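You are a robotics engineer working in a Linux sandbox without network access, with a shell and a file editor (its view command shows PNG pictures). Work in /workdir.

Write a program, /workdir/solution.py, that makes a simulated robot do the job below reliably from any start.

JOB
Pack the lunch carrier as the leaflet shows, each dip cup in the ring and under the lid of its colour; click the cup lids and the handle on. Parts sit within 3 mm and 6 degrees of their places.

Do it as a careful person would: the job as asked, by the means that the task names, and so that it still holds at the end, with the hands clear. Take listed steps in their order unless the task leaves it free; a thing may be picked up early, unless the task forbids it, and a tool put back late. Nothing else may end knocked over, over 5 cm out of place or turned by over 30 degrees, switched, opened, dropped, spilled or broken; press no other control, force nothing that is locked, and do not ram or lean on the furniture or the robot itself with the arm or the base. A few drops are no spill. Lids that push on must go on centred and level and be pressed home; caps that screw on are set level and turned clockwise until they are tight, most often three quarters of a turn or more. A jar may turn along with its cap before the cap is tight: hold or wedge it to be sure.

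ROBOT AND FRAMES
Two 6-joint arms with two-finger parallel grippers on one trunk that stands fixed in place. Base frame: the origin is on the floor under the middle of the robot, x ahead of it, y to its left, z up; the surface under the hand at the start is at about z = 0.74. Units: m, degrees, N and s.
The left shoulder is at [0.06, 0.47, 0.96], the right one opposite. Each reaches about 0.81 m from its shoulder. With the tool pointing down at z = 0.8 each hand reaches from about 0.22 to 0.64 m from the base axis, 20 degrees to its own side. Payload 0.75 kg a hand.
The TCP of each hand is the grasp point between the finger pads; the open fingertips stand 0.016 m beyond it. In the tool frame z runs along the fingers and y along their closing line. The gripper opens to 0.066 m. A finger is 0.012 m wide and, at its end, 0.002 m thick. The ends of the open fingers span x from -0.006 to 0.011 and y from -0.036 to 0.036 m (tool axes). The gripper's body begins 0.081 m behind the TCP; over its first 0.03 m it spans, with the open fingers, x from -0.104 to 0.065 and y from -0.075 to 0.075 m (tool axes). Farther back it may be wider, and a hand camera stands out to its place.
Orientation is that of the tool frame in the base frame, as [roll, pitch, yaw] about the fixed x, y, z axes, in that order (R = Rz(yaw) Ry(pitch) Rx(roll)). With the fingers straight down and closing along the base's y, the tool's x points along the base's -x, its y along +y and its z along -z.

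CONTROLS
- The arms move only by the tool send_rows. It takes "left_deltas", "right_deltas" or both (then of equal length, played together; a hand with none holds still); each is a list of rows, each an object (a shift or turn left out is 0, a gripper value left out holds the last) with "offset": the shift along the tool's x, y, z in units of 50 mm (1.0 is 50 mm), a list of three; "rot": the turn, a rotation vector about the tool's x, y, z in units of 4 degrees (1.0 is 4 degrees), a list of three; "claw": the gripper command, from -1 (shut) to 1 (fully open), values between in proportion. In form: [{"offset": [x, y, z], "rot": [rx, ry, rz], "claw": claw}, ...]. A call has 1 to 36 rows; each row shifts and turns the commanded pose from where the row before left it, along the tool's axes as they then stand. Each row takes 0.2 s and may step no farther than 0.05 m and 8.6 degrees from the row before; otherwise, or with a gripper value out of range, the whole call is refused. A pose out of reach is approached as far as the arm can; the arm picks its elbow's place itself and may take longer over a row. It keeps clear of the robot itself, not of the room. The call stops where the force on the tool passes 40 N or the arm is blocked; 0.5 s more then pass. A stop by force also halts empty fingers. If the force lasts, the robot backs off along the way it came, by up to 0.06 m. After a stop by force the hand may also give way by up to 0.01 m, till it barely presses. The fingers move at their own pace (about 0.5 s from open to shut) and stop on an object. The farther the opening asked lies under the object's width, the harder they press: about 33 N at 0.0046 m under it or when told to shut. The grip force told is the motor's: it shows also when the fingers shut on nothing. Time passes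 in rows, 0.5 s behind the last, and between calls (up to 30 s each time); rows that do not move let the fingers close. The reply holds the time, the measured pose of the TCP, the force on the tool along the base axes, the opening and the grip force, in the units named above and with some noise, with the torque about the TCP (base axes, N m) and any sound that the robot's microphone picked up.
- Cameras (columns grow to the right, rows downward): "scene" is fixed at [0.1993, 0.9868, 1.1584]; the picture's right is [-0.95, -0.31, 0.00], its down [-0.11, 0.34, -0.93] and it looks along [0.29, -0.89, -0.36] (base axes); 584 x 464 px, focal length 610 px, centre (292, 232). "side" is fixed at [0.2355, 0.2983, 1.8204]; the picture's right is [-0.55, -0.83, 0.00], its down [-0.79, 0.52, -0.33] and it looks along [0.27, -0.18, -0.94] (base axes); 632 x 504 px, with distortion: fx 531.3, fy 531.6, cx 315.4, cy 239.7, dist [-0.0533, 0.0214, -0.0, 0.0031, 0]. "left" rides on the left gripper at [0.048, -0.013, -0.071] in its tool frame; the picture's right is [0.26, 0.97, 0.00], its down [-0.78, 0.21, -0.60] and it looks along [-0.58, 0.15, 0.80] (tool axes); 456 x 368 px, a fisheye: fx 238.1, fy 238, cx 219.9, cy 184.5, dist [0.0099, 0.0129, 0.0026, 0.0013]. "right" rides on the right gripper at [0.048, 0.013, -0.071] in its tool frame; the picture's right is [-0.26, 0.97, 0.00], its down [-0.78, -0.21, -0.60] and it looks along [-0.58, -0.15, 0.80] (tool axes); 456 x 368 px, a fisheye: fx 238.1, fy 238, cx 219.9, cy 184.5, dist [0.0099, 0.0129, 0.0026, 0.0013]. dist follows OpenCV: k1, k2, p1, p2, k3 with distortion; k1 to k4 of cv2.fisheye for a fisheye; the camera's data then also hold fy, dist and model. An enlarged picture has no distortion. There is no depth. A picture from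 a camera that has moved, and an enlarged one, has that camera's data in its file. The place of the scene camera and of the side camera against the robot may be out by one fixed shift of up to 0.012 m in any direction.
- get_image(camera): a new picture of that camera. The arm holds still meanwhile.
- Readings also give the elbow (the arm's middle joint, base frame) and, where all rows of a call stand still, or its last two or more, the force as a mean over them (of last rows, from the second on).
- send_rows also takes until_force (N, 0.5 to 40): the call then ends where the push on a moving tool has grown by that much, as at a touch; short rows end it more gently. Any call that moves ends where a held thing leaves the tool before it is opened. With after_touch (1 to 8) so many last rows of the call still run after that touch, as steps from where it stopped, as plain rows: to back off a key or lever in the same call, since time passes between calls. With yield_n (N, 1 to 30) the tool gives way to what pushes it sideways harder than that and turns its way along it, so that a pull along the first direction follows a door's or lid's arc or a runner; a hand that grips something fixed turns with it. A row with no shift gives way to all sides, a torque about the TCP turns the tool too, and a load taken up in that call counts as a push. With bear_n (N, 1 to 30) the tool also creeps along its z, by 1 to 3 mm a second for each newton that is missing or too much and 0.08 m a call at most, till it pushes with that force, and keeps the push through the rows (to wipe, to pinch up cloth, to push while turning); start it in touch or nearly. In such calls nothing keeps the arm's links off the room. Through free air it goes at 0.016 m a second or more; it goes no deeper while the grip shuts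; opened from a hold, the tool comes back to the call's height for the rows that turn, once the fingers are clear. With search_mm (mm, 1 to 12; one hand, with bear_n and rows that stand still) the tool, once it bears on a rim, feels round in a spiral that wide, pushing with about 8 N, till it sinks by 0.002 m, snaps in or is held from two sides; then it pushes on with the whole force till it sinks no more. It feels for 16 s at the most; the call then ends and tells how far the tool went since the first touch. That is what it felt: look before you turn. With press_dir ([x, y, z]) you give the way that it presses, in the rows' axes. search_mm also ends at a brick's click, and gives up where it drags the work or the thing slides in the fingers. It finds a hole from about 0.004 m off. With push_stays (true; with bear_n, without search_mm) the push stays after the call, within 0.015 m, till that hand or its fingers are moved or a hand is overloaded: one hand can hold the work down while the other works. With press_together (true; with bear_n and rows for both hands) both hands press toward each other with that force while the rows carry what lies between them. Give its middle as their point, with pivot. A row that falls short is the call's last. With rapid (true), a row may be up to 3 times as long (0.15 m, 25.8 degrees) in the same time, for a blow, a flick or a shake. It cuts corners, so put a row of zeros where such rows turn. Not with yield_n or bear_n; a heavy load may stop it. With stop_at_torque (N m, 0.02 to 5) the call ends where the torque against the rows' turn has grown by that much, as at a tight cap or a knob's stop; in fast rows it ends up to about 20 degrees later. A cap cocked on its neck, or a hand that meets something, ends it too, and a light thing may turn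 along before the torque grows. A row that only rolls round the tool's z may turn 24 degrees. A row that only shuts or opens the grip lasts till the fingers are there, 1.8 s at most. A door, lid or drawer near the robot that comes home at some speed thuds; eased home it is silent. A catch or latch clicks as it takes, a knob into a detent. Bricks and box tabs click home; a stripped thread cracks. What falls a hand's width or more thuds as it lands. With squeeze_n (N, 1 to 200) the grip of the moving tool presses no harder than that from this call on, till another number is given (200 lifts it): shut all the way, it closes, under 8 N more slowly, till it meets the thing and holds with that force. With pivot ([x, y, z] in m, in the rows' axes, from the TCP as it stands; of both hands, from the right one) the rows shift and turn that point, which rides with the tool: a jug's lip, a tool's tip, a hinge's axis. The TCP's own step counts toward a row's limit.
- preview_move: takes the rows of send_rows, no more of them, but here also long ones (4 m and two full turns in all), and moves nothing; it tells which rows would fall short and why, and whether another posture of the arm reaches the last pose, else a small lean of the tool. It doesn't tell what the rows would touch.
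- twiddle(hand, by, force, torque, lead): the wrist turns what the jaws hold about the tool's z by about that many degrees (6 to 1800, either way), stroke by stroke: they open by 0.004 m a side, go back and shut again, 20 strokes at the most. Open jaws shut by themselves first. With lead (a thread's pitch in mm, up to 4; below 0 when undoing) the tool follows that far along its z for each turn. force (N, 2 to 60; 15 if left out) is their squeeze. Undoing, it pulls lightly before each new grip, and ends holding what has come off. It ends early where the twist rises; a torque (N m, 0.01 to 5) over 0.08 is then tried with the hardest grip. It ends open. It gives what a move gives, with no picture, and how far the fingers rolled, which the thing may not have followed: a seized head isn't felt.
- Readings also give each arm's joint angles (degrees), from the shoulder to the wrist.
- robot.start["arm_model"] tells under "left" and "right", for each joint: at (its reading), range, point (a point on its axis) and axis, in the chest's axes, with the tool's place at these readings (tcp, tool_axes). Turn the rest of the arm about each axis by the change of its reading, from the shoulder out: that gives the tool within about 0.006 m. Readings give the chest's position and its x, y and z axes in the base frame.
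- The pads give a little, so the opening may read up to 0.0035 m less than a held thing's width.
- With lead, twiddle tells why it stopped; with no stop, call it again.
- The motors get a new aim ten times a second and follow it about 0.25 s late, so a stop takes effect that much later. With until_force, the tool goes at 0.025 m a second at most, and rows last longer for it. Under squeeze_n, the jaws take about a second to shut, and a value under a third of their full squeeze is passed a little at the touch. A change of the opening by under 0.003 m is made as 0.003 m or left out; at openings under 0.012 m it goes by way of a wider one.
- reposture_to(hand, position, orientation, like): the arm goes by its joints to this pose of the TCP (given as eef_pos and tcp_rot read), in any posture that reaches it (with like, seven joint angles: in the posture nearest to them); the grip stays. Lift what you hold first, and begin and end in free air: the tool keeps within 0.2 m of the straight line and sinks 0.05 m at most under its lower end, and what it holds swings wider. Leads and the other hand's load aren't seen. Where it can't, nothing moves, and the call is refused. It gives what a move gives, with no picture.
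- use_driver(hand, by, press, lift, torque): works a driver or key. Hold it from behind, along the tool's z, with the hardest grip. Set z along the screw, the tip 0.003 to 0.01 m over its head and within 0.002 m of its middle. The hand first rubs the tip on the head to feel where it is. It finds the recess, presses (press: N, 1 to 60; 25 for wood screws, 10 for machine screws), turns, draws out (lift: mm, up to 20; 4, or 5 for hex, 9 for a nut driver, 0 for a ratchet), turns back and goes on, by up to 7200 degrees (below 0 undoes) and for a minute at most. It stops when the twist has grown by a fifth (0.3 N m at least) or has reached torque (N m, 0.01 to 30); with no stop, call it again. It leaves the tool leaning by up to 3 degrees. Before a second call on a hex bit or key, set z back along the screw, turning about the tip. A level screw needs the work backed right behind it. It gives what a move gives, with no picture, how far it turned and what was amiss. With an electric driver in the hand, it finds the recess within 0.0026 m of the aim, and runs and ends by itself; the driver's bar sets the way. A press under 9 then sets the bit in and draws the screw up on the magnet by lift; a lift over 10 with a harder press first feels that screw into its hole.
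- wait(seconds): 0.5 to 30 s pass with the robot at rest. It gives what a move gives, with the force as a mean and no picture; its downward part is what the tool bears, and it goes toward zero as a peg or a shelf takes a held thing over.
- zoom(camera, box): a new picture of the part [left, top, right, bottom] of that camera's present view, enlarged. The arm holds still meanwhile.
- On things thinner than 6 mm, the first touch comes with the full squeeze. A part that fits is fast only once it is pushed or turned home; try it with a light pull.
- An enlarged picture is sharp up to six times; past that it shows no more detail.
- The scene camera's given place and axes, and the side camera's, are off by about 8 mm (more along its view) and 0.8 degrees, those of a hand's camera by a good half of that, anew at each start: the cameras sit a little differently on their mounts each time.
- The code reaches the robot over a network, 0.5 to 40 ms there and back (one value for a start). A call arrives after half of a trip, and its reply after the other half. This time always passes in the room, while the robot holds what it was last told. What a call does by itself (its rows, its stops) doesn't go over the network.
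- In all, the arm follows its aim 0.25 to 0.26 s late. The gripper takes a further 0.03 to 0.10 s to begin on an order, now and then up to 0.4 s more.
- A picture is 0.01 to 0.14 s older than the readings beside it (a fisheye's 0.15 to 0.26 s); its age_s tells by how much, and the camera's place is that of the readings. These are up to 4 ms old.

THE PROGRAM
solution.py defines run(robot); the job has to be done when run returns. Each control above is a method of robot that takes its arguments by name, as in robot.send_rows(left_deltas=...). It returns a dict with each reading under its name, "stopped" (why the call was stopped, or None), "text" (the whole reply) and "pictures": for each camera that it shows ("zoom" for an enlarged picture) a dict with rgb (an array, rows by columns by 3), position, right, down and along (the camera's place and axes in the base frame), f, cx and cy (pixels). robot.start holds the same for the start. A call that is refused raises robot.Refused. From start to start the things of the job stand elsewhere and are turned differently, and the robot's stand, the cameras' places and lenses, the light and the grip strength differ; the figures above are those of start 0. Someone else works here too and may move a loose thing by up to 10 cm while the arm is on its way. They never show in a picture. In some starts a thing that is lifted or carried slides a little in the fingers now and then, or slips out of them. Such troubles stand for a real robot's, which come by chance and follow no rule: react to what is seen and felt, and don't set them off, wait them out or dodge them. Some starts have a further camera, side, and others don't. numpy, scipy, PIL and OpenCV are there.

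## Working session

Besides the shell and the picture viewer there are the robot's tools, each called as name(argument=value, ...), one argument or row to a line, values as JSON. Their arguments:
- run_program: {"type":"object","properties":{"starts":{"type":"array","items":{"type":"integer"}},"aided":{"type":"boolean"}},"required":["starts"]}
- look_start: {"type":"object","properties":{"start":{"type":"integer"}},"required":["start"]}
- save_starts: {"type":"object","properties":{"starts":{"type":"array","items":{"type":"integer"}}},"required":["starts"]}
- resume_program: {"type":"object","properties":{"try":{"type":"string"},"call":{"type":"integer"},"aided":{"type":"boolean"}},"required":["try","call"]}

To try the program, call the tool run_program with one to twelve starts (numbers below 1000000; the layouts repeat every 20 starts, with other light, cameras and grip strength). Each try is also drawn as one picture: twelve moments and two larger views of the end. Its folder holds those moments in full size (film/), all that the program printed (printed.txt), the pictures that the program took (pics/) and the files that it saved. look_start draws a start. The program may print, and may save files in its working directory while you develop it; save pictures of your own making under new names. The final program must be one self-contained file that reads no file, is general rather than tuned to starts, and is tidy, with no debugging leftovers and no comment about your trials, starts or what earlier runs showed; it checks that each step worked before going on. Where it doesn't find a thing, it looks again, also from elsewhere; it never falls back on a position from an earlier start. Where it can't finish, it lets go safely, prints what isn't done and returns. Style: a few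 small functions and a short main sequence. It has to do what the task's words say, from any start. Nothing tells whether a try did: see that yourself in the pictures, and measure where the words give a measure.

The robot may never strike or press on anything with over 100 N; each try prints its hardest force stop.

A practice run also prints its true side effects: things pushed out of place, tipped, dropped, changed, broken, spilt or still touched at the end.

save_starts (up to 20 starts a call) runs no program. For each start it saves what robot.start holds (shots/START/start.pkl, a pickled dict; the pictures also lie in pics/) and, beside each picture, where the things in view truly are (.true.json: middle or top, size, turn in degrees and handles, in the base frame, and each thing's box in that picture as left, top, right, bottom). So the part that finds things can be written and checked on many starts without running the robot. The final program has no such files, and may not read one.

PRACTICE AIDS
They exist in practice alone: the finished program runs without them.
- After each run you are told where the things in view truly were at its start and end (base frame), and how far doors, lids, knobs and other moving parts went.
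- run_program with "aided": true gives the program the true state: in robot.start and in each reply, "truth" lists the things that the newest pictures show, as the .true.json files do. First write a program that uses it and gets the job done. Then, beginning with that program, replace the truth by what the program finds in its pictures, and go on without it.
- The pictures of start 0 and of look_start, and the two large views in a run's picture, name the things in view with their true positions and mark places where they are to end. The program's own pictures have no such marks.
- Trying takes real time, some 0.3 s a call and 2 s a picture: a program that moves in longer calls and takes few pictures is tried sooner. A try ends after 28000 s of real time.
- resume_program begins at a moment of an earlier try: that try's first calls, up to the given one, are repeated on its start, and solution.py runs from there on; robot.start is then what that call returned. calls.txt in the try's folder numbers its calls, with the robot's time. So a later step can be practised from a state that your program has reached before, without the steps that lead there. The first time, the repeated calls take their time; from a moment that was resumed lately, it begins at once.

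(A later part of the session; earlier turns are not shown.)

```bash
cd /workdir/dev; cat f_plan.py e_world.py
```

```text
# ---------------------------------------------------------------- planning

HAND_POINTS = np.array([[0, -0.075, -0.081], [0, 0.075, -0.081], [0, -0.075, -0.11], [0, 0.075, -0.11], [0, 0, -0.1],
                        [0.065, 0, -0.071], [-0.104, 0, -0.11], [-0.104, 0, -0.15], [-0.05, 0, -0.13],
                        *(circle(0.045, z, 8)[0][k] for z in (-0.15, -0.2, -0.25) for k in range(8))])


def clearance(T, gap, points):
    """How far these points, the table and the robot's base lie outside a hand at T, whose body is taken a little larger."""
    x, y, z = apply(inv(T), points).T
    back, y = TIP[2] - z, abs(y)
    fingers = [y - gap / 2 - 0.002 - np.minimum(0.44 * back, 0.03), x - 0.0083 - 0.2 * back, -0.0015 - 0.35 * back - x, -back]
    rail = [y - 0.083, abs(x) - 0.04, 0.087 - back]
    cameras = [y - 0.043, x - 0.073, -0.112 - x, 0.086 - 0.08 * x - back]
    outside = np.min([np.max(box + [back - top], 0) for box, top in ((fingers, 0.1), (rail, 0.3), (cameras, 0.18))])
    x, _, z = apply(T, HAND_POINTS).T
    return min(outside, z.min() - TABLE - 0.008, np.maximum(x - 0.18, z - 0.92).min())


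def passes(arm, points, T):
    """Whether a hand at T and the part that it holds keep well clear of these points."""
    part = PARTS[arm.load]
    load = outline_points(part.outline, T @ arm.held)
    below = points[norm((points - load.mean(0))[:, :2], axis=1) < part.radius + 0.045, 2]
    return load[:, 2].min() > below.max(initial=TRAY) + 0.035 and clearance(T, arm.gap, points) > 0.03


def strain(arm, T, lift, gap, obstacles, least=0.002):
    """How awkward it is for an arm to be at a pose, back off from it and rise by lift; infinite if it cannot."""
    scrapes = T[2, 3] < TABLE + 0.04 and abs(T[2, 1]) > 0.15
    if scrapes or not all(map(arm.reaches, (T, shift(z=lift) @ T, arm.above(T)))):
        return np.inf
    room = min(clearance(T, gap, obstacles), clearance(T @ shift(z=-0.05), OPEN, obstacles))
    twist, slant = abs(arm.joints(T)[[3, 5]]).max(), np.degrees(np.arccos(np.clip(-T[2, 2], -1, 1)))
    stretch = norm(arm.wrist(shift(z=lift) @ T))
    cost = 100 * stretch + 1000 * max(0, stretch - 0.57) + 0.1 * max(0, twist - 100) + 0.5 * slant + 2000 * max(0, 0.012 - room)
    return cost if room > least else np.inf


def layout(bench):
    """The trays' middles, the middle of the gap between them, and the x of the table's near edge."""
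    trays = np.array([bench.locate(side + ' tray')[:3, 3] for side in ('left', 'right')])
    return trays, trays.mean(0), trays[:, 0].mean() - 0.215


def obstacles(bench, *ignored):
    """Points on the parts as they stand, and on the leaflet behind the trays."""
    gap = layout(bench)[1]
    points = [[gap + (0.2 + 0.42 * z, y, z) for y in np.arange(-0.2, 0.21, 0.02) for z in np.arange(0, 0.27, 0.02)]]
    for name, T in bench.places.items():
        if name not in ignored:
            points += [outline_points(PARTS[name].outline, T), T[None, :3, 3][:int(PARTS[name].radius > 0)]]
    return np.concatenate(points)


def plan(bench, name, goals, lift, *ignored):
    """The least awkward way to bring a part to one of these poses: (arm, name, its pose, grasp, goal), or None."""
    part, points, ways = PARTS[name], obstacles(bench, name, *ignored), []
    starts = turned(name, bench.locate(name))
    turning = part.height and (fallen(starts[0]) or fallen(goals[0]))
    for arm, grasp in product(bench.arms, turning_grasps(part.height) if turning else part.grasps):
        put = [strain(arm, goal @ grasp, lift, part.width + 0.007, points) for goal in goals]
        if min(put) < np.inf:
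            take = [strain(arm, T @ grasp, 0.04, part.width + 0.016, points, -0.004) for T in starts]
            lever = abs(np.cross(grasp[:3, 1], apply(grasp, TIP))[2])       # by which its weight twists it in the fingers
            ways.append((min(put) + min(take) + 600 * lever, arm, name, starts[np.argmin(take)], grasp, goals[np.argmin(put)]))
    cost, *way = min(ways, key=lambda w: w[0], default=[np.inf])
    return way if cost < np.inf else None


def relay_spots(bench, name):
    """Free places at which both arms can take a part, the easiest first."""
    part, points = PARTS[name], obstacles(bench, name)
    near = lambda spots: np.maximum(*(reach(arm, spots) for arm in bench.arms))
    spots = free_spots(bench, name, 0.04, near)[:450:3]
    costs = [sum(min(strain(arm, T @ grasp, 0.04, part.width + 0.016, points)
                     for T in turned(name, spot) for grasp in part.grasps) for arm in bench.arms) for spot in spots]
    return [spots[k] for k in np.argsort(costs)[:8] if costs[k] < np.inf]


def plan_turn(bench, arm, name):
    """A way to stand a fallen part on its foot; or else to lay it ready for that; or else to bring it into the open."""
    part, points = PARTS[name], obstacles(bench, name)
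    spots = free_spots(bench, name, 0.05, lambda spots: abs(reach(arm, spots) - 0.42))[:600:15]
    stands = [spot @ turn(z=a) for spot in spots for a in range(0, 360, 30)]
    next_grasp = part.lying[0] @ turning_grasps(part.height)[1]
    sides = [T @ part.lying[0] for T in stands if strain(arm, T @ next_grasp, 0.04, part.width + 0.016, points) < np.inf]
    for goals in stands, sides, [T @ upturned(part.height) for T in stands]:
        way = goals and plan(bench, name, goals, 0.035)
        if way:
            return way
    raise Failed(f'the {name} cannot be turned')


def free_spots(bench, name, room, cost):
    """Level places for a part with so much room around it, the cheapest first."""
    trays, gap, edge = layout(bench)
    grid = np.array([(x, y) for x in np.arange(0.28, gap[0] + 0.15, 0.01) for y in gap[1] + np.arange(-0.4, 0.41, 0.01)])
    grid = grid[grid[:, 0] > edge + PARTS[name].radius + 0.015]
    space = cKDTree(obstacles(bench, name)[:, :2]).query(grid)[0] - PARTS[name].radius
    on_tray = (abs(grid[:, None] - trays[:, :2]) < (0.17, 0.155)).all(2).any(1)
    costs = cost(grid) + 10 * np.maximum(0, room - space)
    return [shift(*grid[k], TRAY if on_tray[k] else TABLE) for k in np.argsort(costs) if space[k] > 0.4 * room]


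def reach(arm, spots):
    return norm(spots - arm.shoulder[:2], axis=1)


def lookout(eye, target, avoided):
    """A pose from which a hand sees a target between its fingers, clear of these points."""
    ray, options = unit([-0.018, 0, -0.016] - eye.camera[:3, 3]), []
    for swing, tilt, distance in product((0, -15, 15, -30, 30), (0, -10, 10, 20), (0.27, 0.3, 0.34)):
        T = (shift(*target) @ turn(z=swing - np.copysign(90, eye.shoulder[1])) @ turn(y=-tilt) @ DOWN
             @ shift(*-(eye.camera[:3, 3] + distance * ray)))
        if eye.reaches(T):
            crowding = 2000 * max(0, 0.04 - clearance(T, OPEN, avoided))
            options.append((0.5 * abs(swing) + abs(tilt) + 300 * distance + crowding, T))
    if not options:
        raise Failed('the carrier cannot be watched')
    return min(options, key=lambda o: o[0])[1]


# ---------------------------------------------------------------- the parts

def pinch(point, yaw=0, tilt=0):
    """The tool with its fingertips at a point, leaning towards its camera's side by tilt."""
    return shift(*point) @ turn(z=yaw) @ turn(y=-tilt) @ DOWN @ shift(*-TIP)


def upturned(height):
    return shift(z=height) @ turn(x=180)


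def on_side(radius, middle):
    """A round part lying with its top towards x and this height of it over the origin."""
    return shift(z=radius) @ turn(y=90) @ shift(z=-middle)


@dataclass
class Part:
    outline: callable
    radius: float = 0.0
    colour: str = None
    paint: tuple = (0, 0)           # radius and height of a circle on which the colour shows
    key: callable = None            # a round piece of the outline, for a quick search
    grasps: list = None             # poses of the tool in the part's frame
    width: float = 0.0              # between the fingers
    squeeze: float = 200
    symmetry: int = 15              # a turn by so many degrees leaves it the same
    distance: float = 0.15          # of the camera, for a close look
    top: callable = None            # what shows of it in its place, if not all
    least: float = 0.62             # share of its outline that has to lie on edges at a close look
    height: float = 0.0             # of a part that is small enough to be turned over
    lying: tuple = ()               # its poses on its side


COLOURS = 'red', 'yellow', 'green'
LYING = shift(z=0.0095) @ turn(x=90) @ shift(z=-BAR)            # the handle on its side
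TILTS = 0, 12, 24, 36
POST_GRASPS = [pinch((POST, 0, 0.128), side + a, tilt) for side in (90, -90) for a in (0, -15, 15, -30, 30) for tilt in TILTS]
RIM_GRASPS = [turn(z=a) @ pinch((0, 0.063, 0.033), side, tilt)
              for a in (0, -20, 20, -40, 40) for side in (0, 180) for tilt in TILTS]
BAR_GRASPS = [turn_about(BAR * UP, (roll, 0, 0)) @ pinch((0, 0, 0.046), side, tilt)
              for roll in range(-90, 91, 15) for side in (0, 180) for tilt in (0, -15, 15)]
PARTS = {
    'frame': Part(frame_outline, 0.07, None, (0, 0.06), disc_outline, POST_GRASPS, 0.006, 200, 180, 0.27),
    'lid': Part(lid_outline, 0.064, 'blue', (0.045, 0.01), None, [pinch(0.02 * UP, 0, tilt) for tilt in (*TILTS, 45)],
                0.024, distance=0.2),
    'handle': Part(handle_outline, 0.085, 'wood', (0.003, BAR), None, BAR_GRASPS, 0.018, 200, 180, 0.22, least=0.48,
                   lying=(LYING, turn(z=180) @ LYING)),
}
for c in 'blue', 'red', 'yellow':
    PARTS[c + ' tin'] = Part(partial(tin_outline, c), 0.07, c, (0.0636, 0.025), rim_outline, RIM_GRASPS, 0.003, 200, 180, 0.23)
for c in COLOURS:
    PARTS[c + ' cup'] = Part(partial(cup_outline, c), 0.017, c, (0.0168, 0.018), None,
                             [pinch(0.014 * UP, 0, tilt) for tilt in TILTS[1:]], 0.0337, 10,
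                             top=partial(cup_top_outline, c), height=0.027, lying=(on_side(0.0169, 0.0135),))
    PARTS[c + ' cap'] = Part(partial(cap_outline, c), 0.02, c, (0.01, 0.0105), None,
                             [pinch(0.002 * UP, 0, tilt) for tilt in TILTS], 0.039, 20,
                             least=0.47, height=0.0105, lying=(on_side(0.0197, 0.005),))
LOOSE = list(PARTS)
PARTS.update({side + ' tray': Part(tray_outline) for side in ('left', 'right')})
PARTS.update({c + ' ring': Part(partial(ring_outline, c), 0.021, c, (0.0193, RING)) for c in COLOURS})


def outline_points(outline, T, eye=UP * 9):
    return np.concatenate([piece[0] for piece in placed(outline, T, eye)])


def turned(name, T):
    """The poses that a part at T may equally be said to have."""
    return [T @ turn(z=a) for a in range(0, 360, PARTS[name].symmetry)]


def stood(T):
    """The pose made upright, about a point a little above its foot."""
    return turn_about(apply(T, 0.025 * UP), lean(T)) @ T


def askew(name, T):
    """Whether a tin or the frame rests on something with one side, as on a tray's rim."""
    return PARTS[name].key is not None and norm(lean(T)) > 4


def fallen(T):
    return T[2, 2] < 0.7


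def turning_grasps(height):
    """Grasps for a small part on either end or on its side; the slanting ones serve for a quarter turn."""
    return [end @ pinch(point, 0, tilt) for end in (np.eye(4), upturned(height))
            for point, tilt in (((0, 0, height / 2 - 0.003), 12), ((0.002, 0, height / 2), 50), ((0.004, 0, height / 2), 90))]


# ---------------------------------------------------------------- finding the parts

LOOKOUTS = {'left': [(0.34, 0.26), (0.46, 0.3), (0.56, 0.36), (0.36, 0.08), (0.34, 0.52), (0.48, 0.56), (0.48, 0.16)],
            'right': [(0.34, -0.1), (0.46, -0.15), (0.55, -0.25), (0.32, -0.3), (0.44, -0.36), (0.28, 0.02)]}
RIGHT_FIRST = 'right tray', 'lid', 'handle', 'yellow tin', 'yellow cap', 'green cap'      # the right arm looks for these first


def guesses(view, name, floor, upset):
    """The poses at which a part may rest at this height in a wide picture, the likeliest first."""
    part, found = PARTS[name], []
    if part.colour and not part.key:
        for rest in np.eye(4), *part.lying * (upset or name == 'handle'):
            yaws = range(0, 180, 6) if fallen(rest) or name == 'handle' else [0]
            for x, y, _ in view.patches(part.colour, floor + apply(rest, part.paint[1] * UP)[2]):
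                poses = [shift(x, y, floor) @ turn(z=a) @ rest for a in yaws]
                found.append(view.search(part.outline, poses, 0.008 if name == 'handle' else 0.016, level=True))
    else:
        spots = np.array([(x, y, floor) for x in np.arange(0.28, 0.7, 0.1) for y in np.arange(-0.4, 0.7, 0.1)])
        for spot in spots[view.sees(spots)]:
            T, _, score = view.search(part.key or part.outline, [shift(*spot)], 0.06, 25 if part.key else 10, True)
            if score > 0.3:
                poses = [T @ turn(z=a) for a in (range(0, 180, 5) if part.key else range(-8, 9, 2))]
                found.append(view.search(part.outline, poses, 0.003 if part.key else 0.02, 4, True))
    distinct = []
    for T, _, score in sorted(found, key=lambda f: -f[2]):
        if score > 0.3 and all(norm(T[:2, 3] - other[:2, 3]) > 0.02 for other in distinct):
            distinct.append(T)
    return distinct


def has_colour(view, name, T):
    """Whether a part shows its colour on its near side. A tin seen from straight above shows none."""
    part, eye = PARTS[name], apply(inv(T), view.pose[:3, 3])
    if part.colour not in TYPICAL:
        return True
    points = apply(T, circle(*part.paint, 60)[0])
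    near = sorted(points[view.sees(points)], key=lambda point: norm(point - view.pose[:3, 3]))[:12]
    hidden = not near or name.endswith('tin') and norm(eye[:2]) - part.paint[0] < 0.15 * eye[2]
    return not hidden and view.colour_at(np.array(near)) == part.colour


def hollow(view, name, T):
    """Whether the upper end of a small part shows a rim with an inner wall."""
    part = PARTS[name]
    rings = [apply(T, circle(part.radius - inward, part.height, 60)[0]) for inward in np.arange(0.0022, 0.007, 0.0004)]
    return np.percentile(np.ptp(view.sample(view.layers['dark'], view.project(rings)), axis=0), 80) > 0.28


def examine(arm, name, T, span, identify=False):
    """Look closely at a resting part expected within span of T. Gives its pose, or None."""
    part = PARTS[name]
    view = arm.look(outline_points(part.outline, T), span + 0.004)
    seen, quality, covariance = view.locate(part.outline, [T], span)
    shown = view.sees(outline_points(part.outline, seen, view.pose[:3, 3])).mean()
    if quality < part.least or shown < 0.6 or abs(seen[2, 3] - T[2, 3]) > 0.015:
        return None
    if identify and not has_colour(view, name, seen):
        return None
    if name == 'handle' or askew(name, seen) or fallen(seen):
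        return seen
    return stood(arm.learn(seen, covariance, 'tray' in name) if part.key or 'tray' in name else seen)


class Bench:
    """The two arms; where the parts were last seen, where they were taken from, and how they sit in the frame."""

    def __init__(self, robot):
        self.left, self.right = self.arms = Arm(robot, 'left'), Arm(robot, 'right')
        self.places, self.homes, self.stack = {}, {}, {}
        self.upset = set()                  # small parts that may have fallen over
        self.finders = {name: self.right if name in RIGHT_FIRST else self.left for name in PARTS}

    def other(self, arm):
        return self.right if arm is self.left else self.left

    @property
    def clicked(self):
        return self.left.clicked or self.right.clicked

    def restack(self, F):
        """Note a new pose of the frame, and with it of all that is packed."""
        self.places.update({name: F @ T for name, T in self.stack.items()})

    def taken(self, T):
        """Whether a known part already stands at this place."""
        return any(norm(T[:2, 3] - place[:2, 3]) < 0.8 * PARTS[name].radius
                   for name, place in self.places.items() if name != 'handle')

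    def scan(self, arm, names):
        """Look for these parts from where the arm is."""
        if arm.finger_fit < 0.8:
            arm.find_fingers()
        wide = arm.look()
        if len(self.stack) > 1 and 'frame' in self.places:
            wide.hide(np.concatenate([outline_points(PARTS[name].outline, self.places[name]) for name in self.stack]))
        for name in names:
            wide.pose = arm.pose @ arm.camera
            floor = TABLE + self.stack[name][2, 3] if name in self.stack else TRAY if PARTS[name].colour else TABLE
            likely = lambda T: (T[1, 3] > 0.1) == name.startswith('left') if 'tray' in name else not self.taken(T)
            for T in [*filter(likely, guesses(wide, name, floor, name in self.upset))][:3]:
                seen = examine(arm, name, T, 0.006, identify=True)
                if seen is not None:
                    ray, rise = seen[:3, 3] - wide.pose[:3, 3], 0 if askew(name, seen) else (T - seen)[2, 3]
                    self.places[name] = shift(*ray * rise / ray[2]) @ seen      # brought to rest along the line of sight
                    break

    def find(self, arm, names):
        """Look for these parts from one place after another, till all are found."""
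        self.other(arm).park()
        arm.grip(OPEN)
        for x, y in LOOKOUTS[arm.side]:
            missing = [name for name in names if name not in self.places]
            if missing or arm.finger_fit < 0.8:
                arm.travel(shift(x, y, 1.05) @ DOWN)
                self.scan(arm, missing)

    def locate(self, name):
        for arm in self.finders[name], self.other(self.finders[name]):
            if name not in self.places:
                self.find(arm, [name])
        if name not in self.places:
            raise Failed(f'the {name} was not found')
        return self.places[name]

    def survey(self):
        """Find all that is not known. Each arm begins with its tray, which tells it how its camera leans."""
        for arm in self.arms:
            self.locate(arm.side + ' tray')
            missing = [name for name in LOOSE if name not in self.places and self.finders[name] is arm]
            if missing:
                self.find(arm, missing)
        for name in LOOSE:
            if not PARTS[name].height:      # a small part may lie hidden till its turn comes
                self.locate(name)

    def aboard(self, T):
        """Whether a place is in or on the carrier."""
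        return 'frame' in self.stack and norm((T - self.places['frame'])[:2, 3]) < 0.07

    def forget(self, *names):
        """Have these parts looked for anew, unless they are aboard."""
        for name in names:
            if name in self.places and not self.aboard(self.places[name]):
                self.finders[name] = self.left if self.places.pop(name)[1, 3] > 0 else self.right
                self.homes.pop(name, None)

    def find_carrier(self):
        """Look for the carrier anew, by the topmost of its large parts."""
        top = [name for name in self.stack if name == 'frame' or name in SEATS][-1]
        old = {name: self.places.pop(name) for name in self.stack}
        try:
            T = min(turned(top, self.locate(top)), key=lambda T: norm(angles(T @ inv(old[top]))))
        finally:
            self.places.update(old)
        self.restack(T @ inv(self.stack[top]))
```

```bash
cd /workdir/dev; cat d_arm.py c_view.py
```

```text
# ---------------------------------------------------------------- arms

UPPER, FORE, HAND = 0.3058, 0.3, 0.2
CRUISE = 1.02
WRIST_TO_TOOL = turn(y=-90) @ DOWN


def eased(steps):
    """Shares of a way from 0 to 1, with a gentle start and end and no step over 1 / steps."""
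    share = np.linspace(0, 1, int(1.3 * steps) + 2)
    return share - 0.3 * np.sin(2 * np.pi * share) / (2 * np.pi)


def camera_pose(picture):
    T = shift(*picture['position'])
    T[:3, :3] = Rotation.from_matrix(np.transpose([picture[k] for k in ('right', 'down', 'along')])).as_matrix()
    return T


class Arm:
    """One arm. It learns how its tool truly leans and by how many degrees each joint trails its command."""

    def __init__(self, robot, side):
        self.robot, self.side = robot, side
        self.shoulder = np.array(robot.start['arm_model'][side]['point'][1]) + robot.start['chest position']
        self.clicked = False                # whether a click was heard during the present step
        self.take(robot.start)
        self.wide = View(robot.start['pictures'][side], np.eye(4))
        self.camera = self.told_camera = inv(self.read) @ camera_pose(self.wide.picture)
        self.command = None                 # the pose last commanded, when it is known
        self.offsets, self.doubt = np.zeros(7), np.diag([2, 2, 2, 1.5, 2, 0.5, 0.5]) ** 2
        self.sag, self.friction = np.array([[0, 1.25, -0.6, 0, 0.35, 0], [0.15, 0.95, 0.5, 0.15, 0.25, 0.2]])
        self.finger_fit = 0.7
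        self.load = self.held = None        # the name of the part in the fingers; its pose in the tool frame

    def take(self, reply):
        self.read = shift(*reply[self.side + '_eef_pos'])
        self.read[:3, :3] = Rotation.from_euler('xyz', reply[self.side + '_tcp_rot'], degrees=True).as_matrix()
        self.gap, self.force = reply[self.side + '_finger_gap'], np.array(reply[self.side + '_wrist_force'])
        self.reply, self.mount = reply, None
        self.clicked |= any(word in reply['text'] for word in ('snap', 'click'))

    def wrist(self, T):
        return T[:3, 3] - HAND * T[:3, 2] - self.shoulder

    def joints(self, T):
        """The joint angles for a pose, in degrees: waist, shoulder, elbow and the wrist's three."""
        w = self.wrist(T)
        d = np.clip(norm(w), 0.05, UPPER + FORE - 1e-6)
        lift = np.degrees(np.arcsin(w[2] / norm(w)) + np.arccos((UPPER ** 2 + d ** 2 - FORE ** 2) / (2 * UPPER * d)))
        bend = np.degrees(np.arccos((d ** 2 - UPPER ** 2 - FORE ** 2) / (2 * UPPER * FORE)))
        M = inv(turn(z=heading(w)) @ turn(y=bend - lift)) @ T @ inv(WRIST_TO_TOOL)
        pitch = np.degrees(np.arccos(np.clip(M[0, 0], -1, 1)))
        return np.array([heading(w), lift, bend, heading((-M[2, 0], M[1, 0])), pitch, heading((M[0, 2], M[0, 1]))])

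    def forward(self, q):
        return (shift(*self.shoulder) @ turn(z=q[0]) @ turn(y=-q[1]) @ shift(UPPER) @ turn(y=q[2]) @ shift(FORE)
                @ turn(x=q[3]) @ turn(y=q[4]) @ shift(HAND) @ turn(x=q[5]) @ WRIST_TO_TOOL)

    def reaches(self, T, stretch=0.594):
        T = self.as_read(T)
        q = self.joints(T)
        return 0.2 < norm(self.wrist(T)) < stretch and q[1] > 12 and abs(q[3]) < 150 and 15 < q[4] < 122 and abs(q[5]) < 165

    def drawn_in(self, T, stretch):
        """The pose, moved towards the shoulder as far as needed to keep it within this stretch."""
        w = self.wrist(T)
        excess = max(0, norm(w[:2]) - np.sqrt(stretch ** 2 - w[2] ** 2))
        return shift(*-excess * unit(w[:2])) @ T

    def error_axes(self, T):
        """The axes about which the offsets of the joints and of the camera's mount turn the tool."""
        q = self.joints(T)
        forearm = turn(z=q[0]) @ turn(y=q[2] - q[1])
        return np.c_[UP, forearm[:3, 1], forearm[:3, 0], (forearm @ turn(x=q[3]))[:3, 1], T[:3, 2], T[:3, :2]]

    def as_read(self, T):
        return turn_about(T[:3, 3], -self.error_axes(T) @ self.offsets) @ T

    def as_true(self, T):
        return turn_about(T[:3, 3], self.error_axes(T) @ self.offsets) @ T

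    @property
    def pose(self):
        """Where the tool is thought to be."""
        return self.as_true(self.read)

    def learn(self, T, covariance, square=False):
        """Improve the offsets from a thing seen at T that stands upright, or also square to the robot.

        Gives the pose of the thing, corrected.
        """
        axes, n = self.error_axes(self.read), 3 if square else 2
        misses = (lean(T) - heading(T[:, 0]) * UP)[:n]
        noise = np.degrees(1) ** 2 * covariance[3:3 + n, 3:3 + n] + 0.3 ** 2 * np.eye(n)
        self.doubt = self.doubt + 0.15 ** 2 * np.eye(7)
        gain = self.doubt @ axes[:n].T @ inv(axes[:n] @ self.doubt @ axes[:n].T + noise)
        self.offsets = self.offsets + gain @ misses
        self.doubt = self.doubt - gain @ axes[:n] @ self.doubt
        return turn_about(self.read[:3, 3], axes @ gain @ misses) @ T

    def anchor(self):
        """Command the arm outright to stay where it is, so that the steps which follow start from a known pose."""
        self.command = self.forward(self.joints(self.read) + self.sag)
        with suppress(self.robot.Refused):
            self.take(self.robot.reposture_to(
                hand=self.side, position=self.command[:3, 3].tolist(), like=self.reply[self.side + '_joint angles'],
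                orientation=Rotation.from_matrix(self.command[:3, :3]).as_euler('xyz', degrees=True).tolist()))

    def play(self, rows, **options):
        """Send rows, and tell whether they ran to their end. If not, the commanded pose is no longer known."""
        self.take(self.robot.send_rows(**{self.side + '_deltas': rows}, **options))
        if self.reply['stopped'] or 'out of reach' in self.reply['text']:
            self.command = None
            return False
        return True

    def send(self, poses):
        """Command a series of poses, with more between them where a step is too long for one row."""
        rows = []
        for T in poses:
            step, self.command = inv(self.command) @ T, T
            count = int(max(norm(step[:3, 3]) / 0.048, norm(angles(step)) / 8.4)) + 1
            for k in range(count):
                offset = step[:3, 3] @ turn(*angles(step) * k / count)[:3, :3]
                rows.append({'offset': (offset / count / 0.05).tolist(), 'rot': (angles(step) / count / 4).tolist()})
        for first in range(0, len(rows), 36):
            if not self.play(rows[first:first + 36]):
                raise Failed(f"the {self.side} arm stopped: {self.reply['stopped'] or 'out of reach'}")

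    def straight(self, goal, spin, stride):
        """The joint angles along the straight way to a pose, turning about the vertical by spin."""
        start = self.read
        way, rest = goal[:3, 3] - start[:3, 3], angles(inv(turn(z=spin) @ start) @ goal)
        poses = [shift(*s * way) @ turn_about(start[:3, 3], s * spin * UP) @ start @ turn(*s * rest)
                 for s in eased(max(norm(way) / stride, (abs(spin) + norm(rest)) / 7))]
        return np.array([self.joints(self.drawn_in(T, 0.597)) for T in poses])

    def path(self, goal, stride):
        """The joint angles on the way to a pose: straight if the wrist can follow, or else joint by joint."""
        spin = wrap(2 * heading(Rotation.from_matrix((goal @ inv(self.read))[:3, :3]).as_quat()[:1:-1]))
        ways = [self.straight(goal, s, stride) for s in (spin, spin - np.copysign(360, spin))]
        first, change = ways[0][0], ways[0][-1] - ways[0][0]
        ways = [q for q in ways if q[:, 4].max() < 124 and abs(q[:, [3, 5]]).max() < 175 and abs(np.diff(q, axis=0)).max() < 20]
        return min(ways, key=len, default=first + np.outer(eased(abs(change).max() / 4), change))

    def move(self, T, stride=0.04, adapt=True):
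        """Go straight to a pose, each joint commanded as far beyond it as it will trail.

        adapt: take what is missing at the end as sag; not for moves that may end on something.
        """
        if self.command is None:
            self.anchor()
        path = self.path(self.as_read(T), stride)
        poses, side = [], np.zeros(6)
        for q, change in zip(path[1:], np.diff(path, axis=0)):
            side = np.where(abs(change) > 0.04, np.sign(change), side)
            poses.append(self.forward(q + self.sag + side * self.friction))
        self.send(poses + [poses[-1]])
        miss = adapt * np.clip(wrap(path[-1] - self.joints(self.read)), -0.8, 0.8)
        self.sag, self.friction = self.sag + 0.4 * miss, np.maximum(0.05, self.friction + 0.2 * side * miss)

    def raised(self, T, rise):
        return self.drawn_in(shift(z=rise) @ T, 0.575)

    def above(self, T):
        """A pose over this one, at a height that clears everything."""
        return self.raised(T, max(0, CRUISE - T[2, 3]))

    def travel(self, T):
        """Go up, across and down to a pose."""
        for end in self.pose, T:
            if end[2, 3] < CRUISE - 0.02:
                self.move(self.above(end))
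        self.move(T)

    def park(self):
        T = shift(0.3, np.copysign(0.38, self.shoulder[1]), 1.05) @ DOWN
        if norm(self.read[:3, 3] - T[:3, 3]) > 0.02:
            self.travel(T)

    def stir(self, angle):
        """Circle twice from the wrist, so that a part which bears on a rim slips into place."""
        wrist = self.wrist(self.command) + self.shoulder
        self.send([turn_about(wrist, turn(z=36 * k)[:3, 0] * angle * min(1, k / 4, (28 - k) / 4)) @ self.command
                   for k in range(1, 29)])

    def grip(self, gap, **options):
        """Set the fingers. A stop by force halts them, so they are then set once more."""
        rows = [{'claw': float(min(1, 2 * gap / OPEN - 1))}]
        if not self.play(rows, **options):
            self.play(rows, **options)

    def look(self, points=None, margin=0.0):
        """A picture by the hand's camera: the whole one, or enlarged about these points."""
        if points is None:
            picture = self.robot.get_image(camera=self.side)['pictures'][self.side]
        else:
            local = apply(inv(self.pose @ self.camera), points)
            pixels, size = self.wide.project(local), self.wide.free.shape[::-1]
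            border = margin * self.wide.picture['f'] / norm(local, axis=1).mean()
            low = np.clip(pixels.min(0) - border, 0, np.subtract(size, 60))
            high = np.clip(pixels.max(0) + border, low + 60, size)
            picture = self.robot.zoom(camera=self.side, box=[int(k) for k in (*low, *high)])['pictures']['zoom']
        if self.mount is None:
            self.mount = inv(self.read) @ camera_pose(picture)
        self.read = camera_pose(picture) @ inv(self.mount)          # the arm creeps between its readings
        view = View(picture, self.pose @ self.camera)
        self.hide_fingers(view)
        return view

    def hide_fingers(self, view):
        for s in -1, 1:
            edges = np.concatenate([finger_edges(self.gap, s, back) for back in (0.02, 0.04, 0.07)]).reshape(-1, 3)
            view.hide(apply(self.pose, np.r_[edges, [[-0.03, s * (self.gap / 2 + 0.035), -0.05]]]))

    def find_fingers(self):
        """Correct the camera's place on the hand by where it sees the open fingers."""
        view = self.look(apply(self.pose, [[0.02, -0.06, -0.014], [-0.03, 0.06, -0.014], [0.025, 0, 0.016]]))
        view.pose, view.free[:] = self.told_camera, 1
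        towards = unit(TIP - self.told_camera[:3, 3])
        guesses = [shift(*d * towards) for d in np.arange(-0.016, 0.017, 0.002)]
        T, blur, _ = view.search(fingers_outline, guesses, 0.012)
        T, quality, _ = view.fit(fingers_outline, T, blur, (0.01, 0.01, 0.01, 0.3, 0.3, 0.3))
        if quality > self.finger_fit:
            self.finger_fit, self.camera = quality, inv(T) @ self.told_camera
# ---------------------------------------------------------------- pictures

# Hue, its tolerance, and the chroma of a clear patch, in the plane of log(R / G) and log(G / B).
PAINTS = {'red': (3, 15, 0.45), 'wood': (24, 20, 0.45), 'yellow': (76, 17, 0.68), 'green': (140, 40, 0.12),
          'blue': (240, 30, 0.3), 'pale': (235, 180, 0)}
TYPICAL = {'red': 0.4 + 0.04j, 'yellow': 0.2 + 0.55j, 'green': -0.35 + 0.35j, 'blue': -0.1 - 0.15j}


def chroma(colour):
    return colour[..., 0] - colour[..., 1] + 1j * (colour[..., 1] - colour[..., 2])


class View:
    """A picture with its camera's pose, to which outlines are fitted."""

    def __init__(self, picture, pose):
        self.picture, self.pose = picture, pose
        colour = np.log(cv2.GaussianBlur(np.float32(picture['rgb']), (0, 0), 0.8) + 30)
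        self.free = np.ones(colour.shape[:2], np.uint8)
        self.layers, self.paint = {'any': colour, 'dark': -1.7 * colour.max(2)}, {}
        for kind, (hue, tolerance, _) in PAINTS.items():
            turned = chroma(colour) * np.exp(-1j * np.radians(hue))
            self.layers[kind] = np.float32(2.5 * turned.real)
            self.paint[kind] = np.float32(abs(turned) * (abs(np.angle(turned, deg=True)) <= tolerance))

    def project(self, points):
        p, local = self.picture, (np.asarray(points) - self.pose[:3, 3]) @ self.pose[:3, :3]
        scale = 1 / np.maximum(local[..., 2], 1e-3)
        if p.get('model') == 'fisheye':
            r = np.hypot(local[..., 0], local[..., 1]) + 1e-12
            angle = np.arctan2(r, local[..., 2])
            scale = angle * np.polyval([*p['dist'][::-1], 1], angle ** 2) / r
        return local[..., :2] * scale[..., None] * [p['f'], p.get('fy', p['f'])] + [p['cx'] - 0.5, p['cy'] - 0.5]

    def hide(self, points):
        """Leave out the part of the picture that these points span."""
        hull = cv2.convexHull(np.int32(np.clip(self.project(points), -9000, 9000)))
        cv2.fillConvexPoly(self.free, hull, 0)
        cv2.polylines(self.free, [hull], True, 0, 7)

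    @staticmethod
    def sample(image, pixels):
        """An image at an array (rows, columns, 2) of pixels, always with an axis for channels."""
        pixels = np.float32(np.clip(pixels, -9000, 9000))
        mode = cv2.BORDER_CONSTANT if image.dtype == np.uint8 else cv2.BORDER_REPLICATE
        return cv2.remap(image, pixels, None, cv2.INTER_LINEAR, borderMode=mode).reshape(*pixels.shape[:2], -1)

    def sees(self, points):
        return self.sample(self.free, self.project(points)[None])[0, :, 0] > 0

    def trace(self, outline, T):
        """For each kind of contrast: the outline's points, their pixels and their outward normals."""
        pieces = placed(outline, T, self.pose[:3, 3])
        for kind in dict.fromkeys(piece[3] for piece in pieces if len(piece[0])):
            points, along, out = (np.concatenate([p[i] for p in pieces if p[3] == kind]) for i in range(3))
            pixels = self.project(points)
            normals = unit(self.project(points + 1e-4 * along) - pixels)[:, ::-1] * [1, -1]
            normals *= np.sign(((self.project(points + 1e-4 * unit(out)) - pixels) * normals).sum(1))[:, None]
            yield kind, points, pixels, normals

    def patches(self, colour, z):
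        """The middles of the strong and the faint patches of a paint, taken to lie at this height."""
        grid = np.stack(np.meshgrid(np.arange(0.2, 0.8, 0.002), np.arange(-0.6, 0.8, 0.002), z), -1)[:, :, 0]
        pixels, spots = self.project(grid), []
        for share in 1, 0.72:
            mask = self.sample(self.free * (self.paint[colour] > share * PAINTS[colour][2]), pixels)
            _, _, stats, middles = cv2.connectedComponentsWithStats(mask)
            new = [grid[round(row), round(column)] for (column, row), area in zip(middles[1:], stats[1:, 4]) if area > 25]
            spots += [spot for spot in new if all(norm(spot - old) > 0.006 for old in spots)]
        return spots

    def painted(self, points, colour):
        """The share of these points at which the picture clearly shows a paint."""
        return np.mean(self.sample(self.paint[colour] * self.free, self.project(points)[None]) > PAINTS[colour][2])

    def colour_at(self, points):
        """The paint that comes nearest to what the picture shows at these points."""
        seen = chroma(np.median(self.sample(self.layers['any'], self.project(points)[None])[0], axis=0))
        return min(TYPICAL, key=lambda colour: abs(seen - TYPICAL[colour]))

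    def across(self, point):
        """Two directions across the view at a point, and the size of a pixel there."""
        ways = np.linalg.svd([point - self.pose[:3, 3]])[2][1:]
        return ways, 1e-3 / norm(self.project(point + 1e-3 * ways) - self.project(point), axis=1).mean()

    def search(self, outline, poses, span, fineness=14, level=False):
        """Of these poses, each moved by up to span across the view or level, the one best on edges."""
        across, pixel = self.across(poses[0][:3, 3])
        blur = max(1.2, span / pixel / fineness)
        steps = np.linspace(-span, span, 2 * int(span / (1.3 * blur * pixel) + 0.5) + 1)
        moves = np.stack(np.meshgrid(steps, steps), -1).reshape(-1, 2) @ (np.eye(2, 3) if level else across)
        slopes, best = {}, (-1, poses[0])
        for T in poses:
            score, count = 0, 0
            for kind, points, _, normals in self.trace(outline, T):
                if kind not in slopes:
                    soft = cv2.GaussianBlur(self.layers[kind], (0, 0), blur)
                    slopes[kind] = [cv2.Sobel(soft, cv2.CV_32F, *d, scale=blur / 8) for d in ((1, 0), (0, 1))]
                at = self.project(points + moves[:, None])
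                gx, gy = (self.sample(g, at) for g in slopes[kind])
                slope = gx * normals[:, :1] + gy * normals[:, 1:]
                slope = (slope ** 2).sum(2) if kind == 'any' else np.minimum(slope[..., 0], 0) ** 2
                skew = ((gx * normals[:, 1:] - gy * normals[:, :1]) ** 2).sum(2)
                free = self.sample(self.free, at)[..., 0] > 0
                score = score + np.where(free, slope / (slope + 0.04 ** 2 + 6 * skew), 0.2).sum(1)
                count += len(points)
            if score.max() / count > best[0]:
                best = score.max() / count, shift(*moves[score.argmax()]) @ T
        return best[1], blur, best[0]

    def edges(self, kind, pixels, normals, reach):
        """Along each normal: where edges lie, how clear they are, and whether the point is in view."""
        steps = np.arange(-reach, reach + 1.0)
        line = pixels[:, None] + normals[:, None] * steps[:, None]
        a, b, c = (self.sample(self.layers[kind], line + k * normals[:, None, ::-1] * [1, -1]) for k in (-1.5, 0, 1.5))
        slope = np.gradient(a + b + c, axis=1) / 3
        slope = norm(slope, axis=2) if kind == 'any' else -slope[..., 0]
        before, here, after = slope[:, :-2], slope[:, 1:-1], slope[:, 2:]
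        free = self.sample(self.free, line)[..., 0] > 0
        skew = 0.8 * norm(c - a, axis=2)[:, 1:-1]
        weight = (here > np.maximum(before, 0)) * (here >= after) * here ** 2 / (here ** 2 + 0.05 ** 2 + skew ** 2)
        offset = steps[1:-1] + np.clip(0.5 * (before - after) / np.minimum(before - 2 * here + after, -1e-9), -0.5, 0.5)
        return offset, weight * free[:, 1:-1], free[:, reach]

    def fit(self, outline, T, blur, slack):
        """Draw the outline on to the nearest edges, ever more finely.

        slack: how far the pose may be out (m along the axes, degrees about them).
        Gives the pose, the share of the outline in view that lies on edges, and the covariance.
        """
        first, prior = T, 1 / np.r_[slack[:3], np.radians(slack[3:])] ** 2
        finest = max(0.7, 0.00025 / self.across(T[:3, 3])[1])
        for width in [*np.geomspace(max(2 * blur, finest), finest, 9), finest]:
            traced = list(self.trace(outline, T))
            points, pixels, normals = (np.concatenate([t[i] for t in traced]) for i in (1, 2, 3))
            found = [self.edges(kind, px, n, int(3 * width + 3)) for kind, _, px, n in traced]
            offset, weight, seen = map(np.concatenate, zip(*found))
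            G = np.stack([((self.project(points + 1e-5 * e) - pixels) * normals).sum(1) / 1e-5 for e in np.eye(3)], 1)
            J, step = np.c_[G, np.cross(points - T[:3, 3], G)], np.zeros(6)
            gone = np.r_[T[:3, 3] - first[:3, 3], np.radians(angles(T @ inv(first)))]
            for _ in range(4):
                pull = weight * np.exp(-0.5 * ((offset - (J @ step)[:, None]) / width) ** 2)
                match = pull.sum(1) / (pull.sum(1) + 0.15)
                target = (pull * offset).sum(1) / (pull.sum(1) + 1e-12)
                weighted = J.T * match / (2 * width) ** 2
                covariance = inv(weighted @ J + np.diag(prior))
                step = covariance @ (weighted @ target - prior * gone)
            T = shift(*step[:3]) @ turn_about(T[:3, 3], np.degrees(step[3:])) @ T
        return T, (match * seen).sum() / max(seen.sum(), 0.4 * len(seen)), covariance

    def locate(self, outline, poses, span, tilt=4.0):
        """Search and fit. A fit may stick at a wrong lean, so it is also tried from other leans."""
        T, blur, _ = self.search(outline, poses, span)
        slack = 0.015, 0.015, 0.015, tilt, tilt, 5
        unleaned = self.fit(outline, T, blur + 0.5, (*slack[:3], 0.2, 0.2, 5))[0]
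        best = max(self.fit(outline, T, blur + 0.5, slack), self.fit(outline, unleaned, 0.5, slack), key=lambda fit: fit[1])
        while 0.3 < best[1] < 0.73:
            leaning = [turn_about(best[0][:3, 3], tilt / 2 * turn(z=a)[:3, 0]) @ best[0] for a in range(0, 360, 45)]
            other = max((self.fit(outline, T, 1.5, slack) for T in leaning), key=lambda fit: fit[1])
            if other[1] < best[1] + 0.02:
                break
            best = other
        return best

    def refine(self, outline, T, slack):
        """Correct a pose that is nearly known, from as much of the outline as is in view."""
        return self.fit(outline, T, slack / self.across(T[:3, 3])[1] / 2, (slack, slack, slack, 0.5, 0.5, 1))
```

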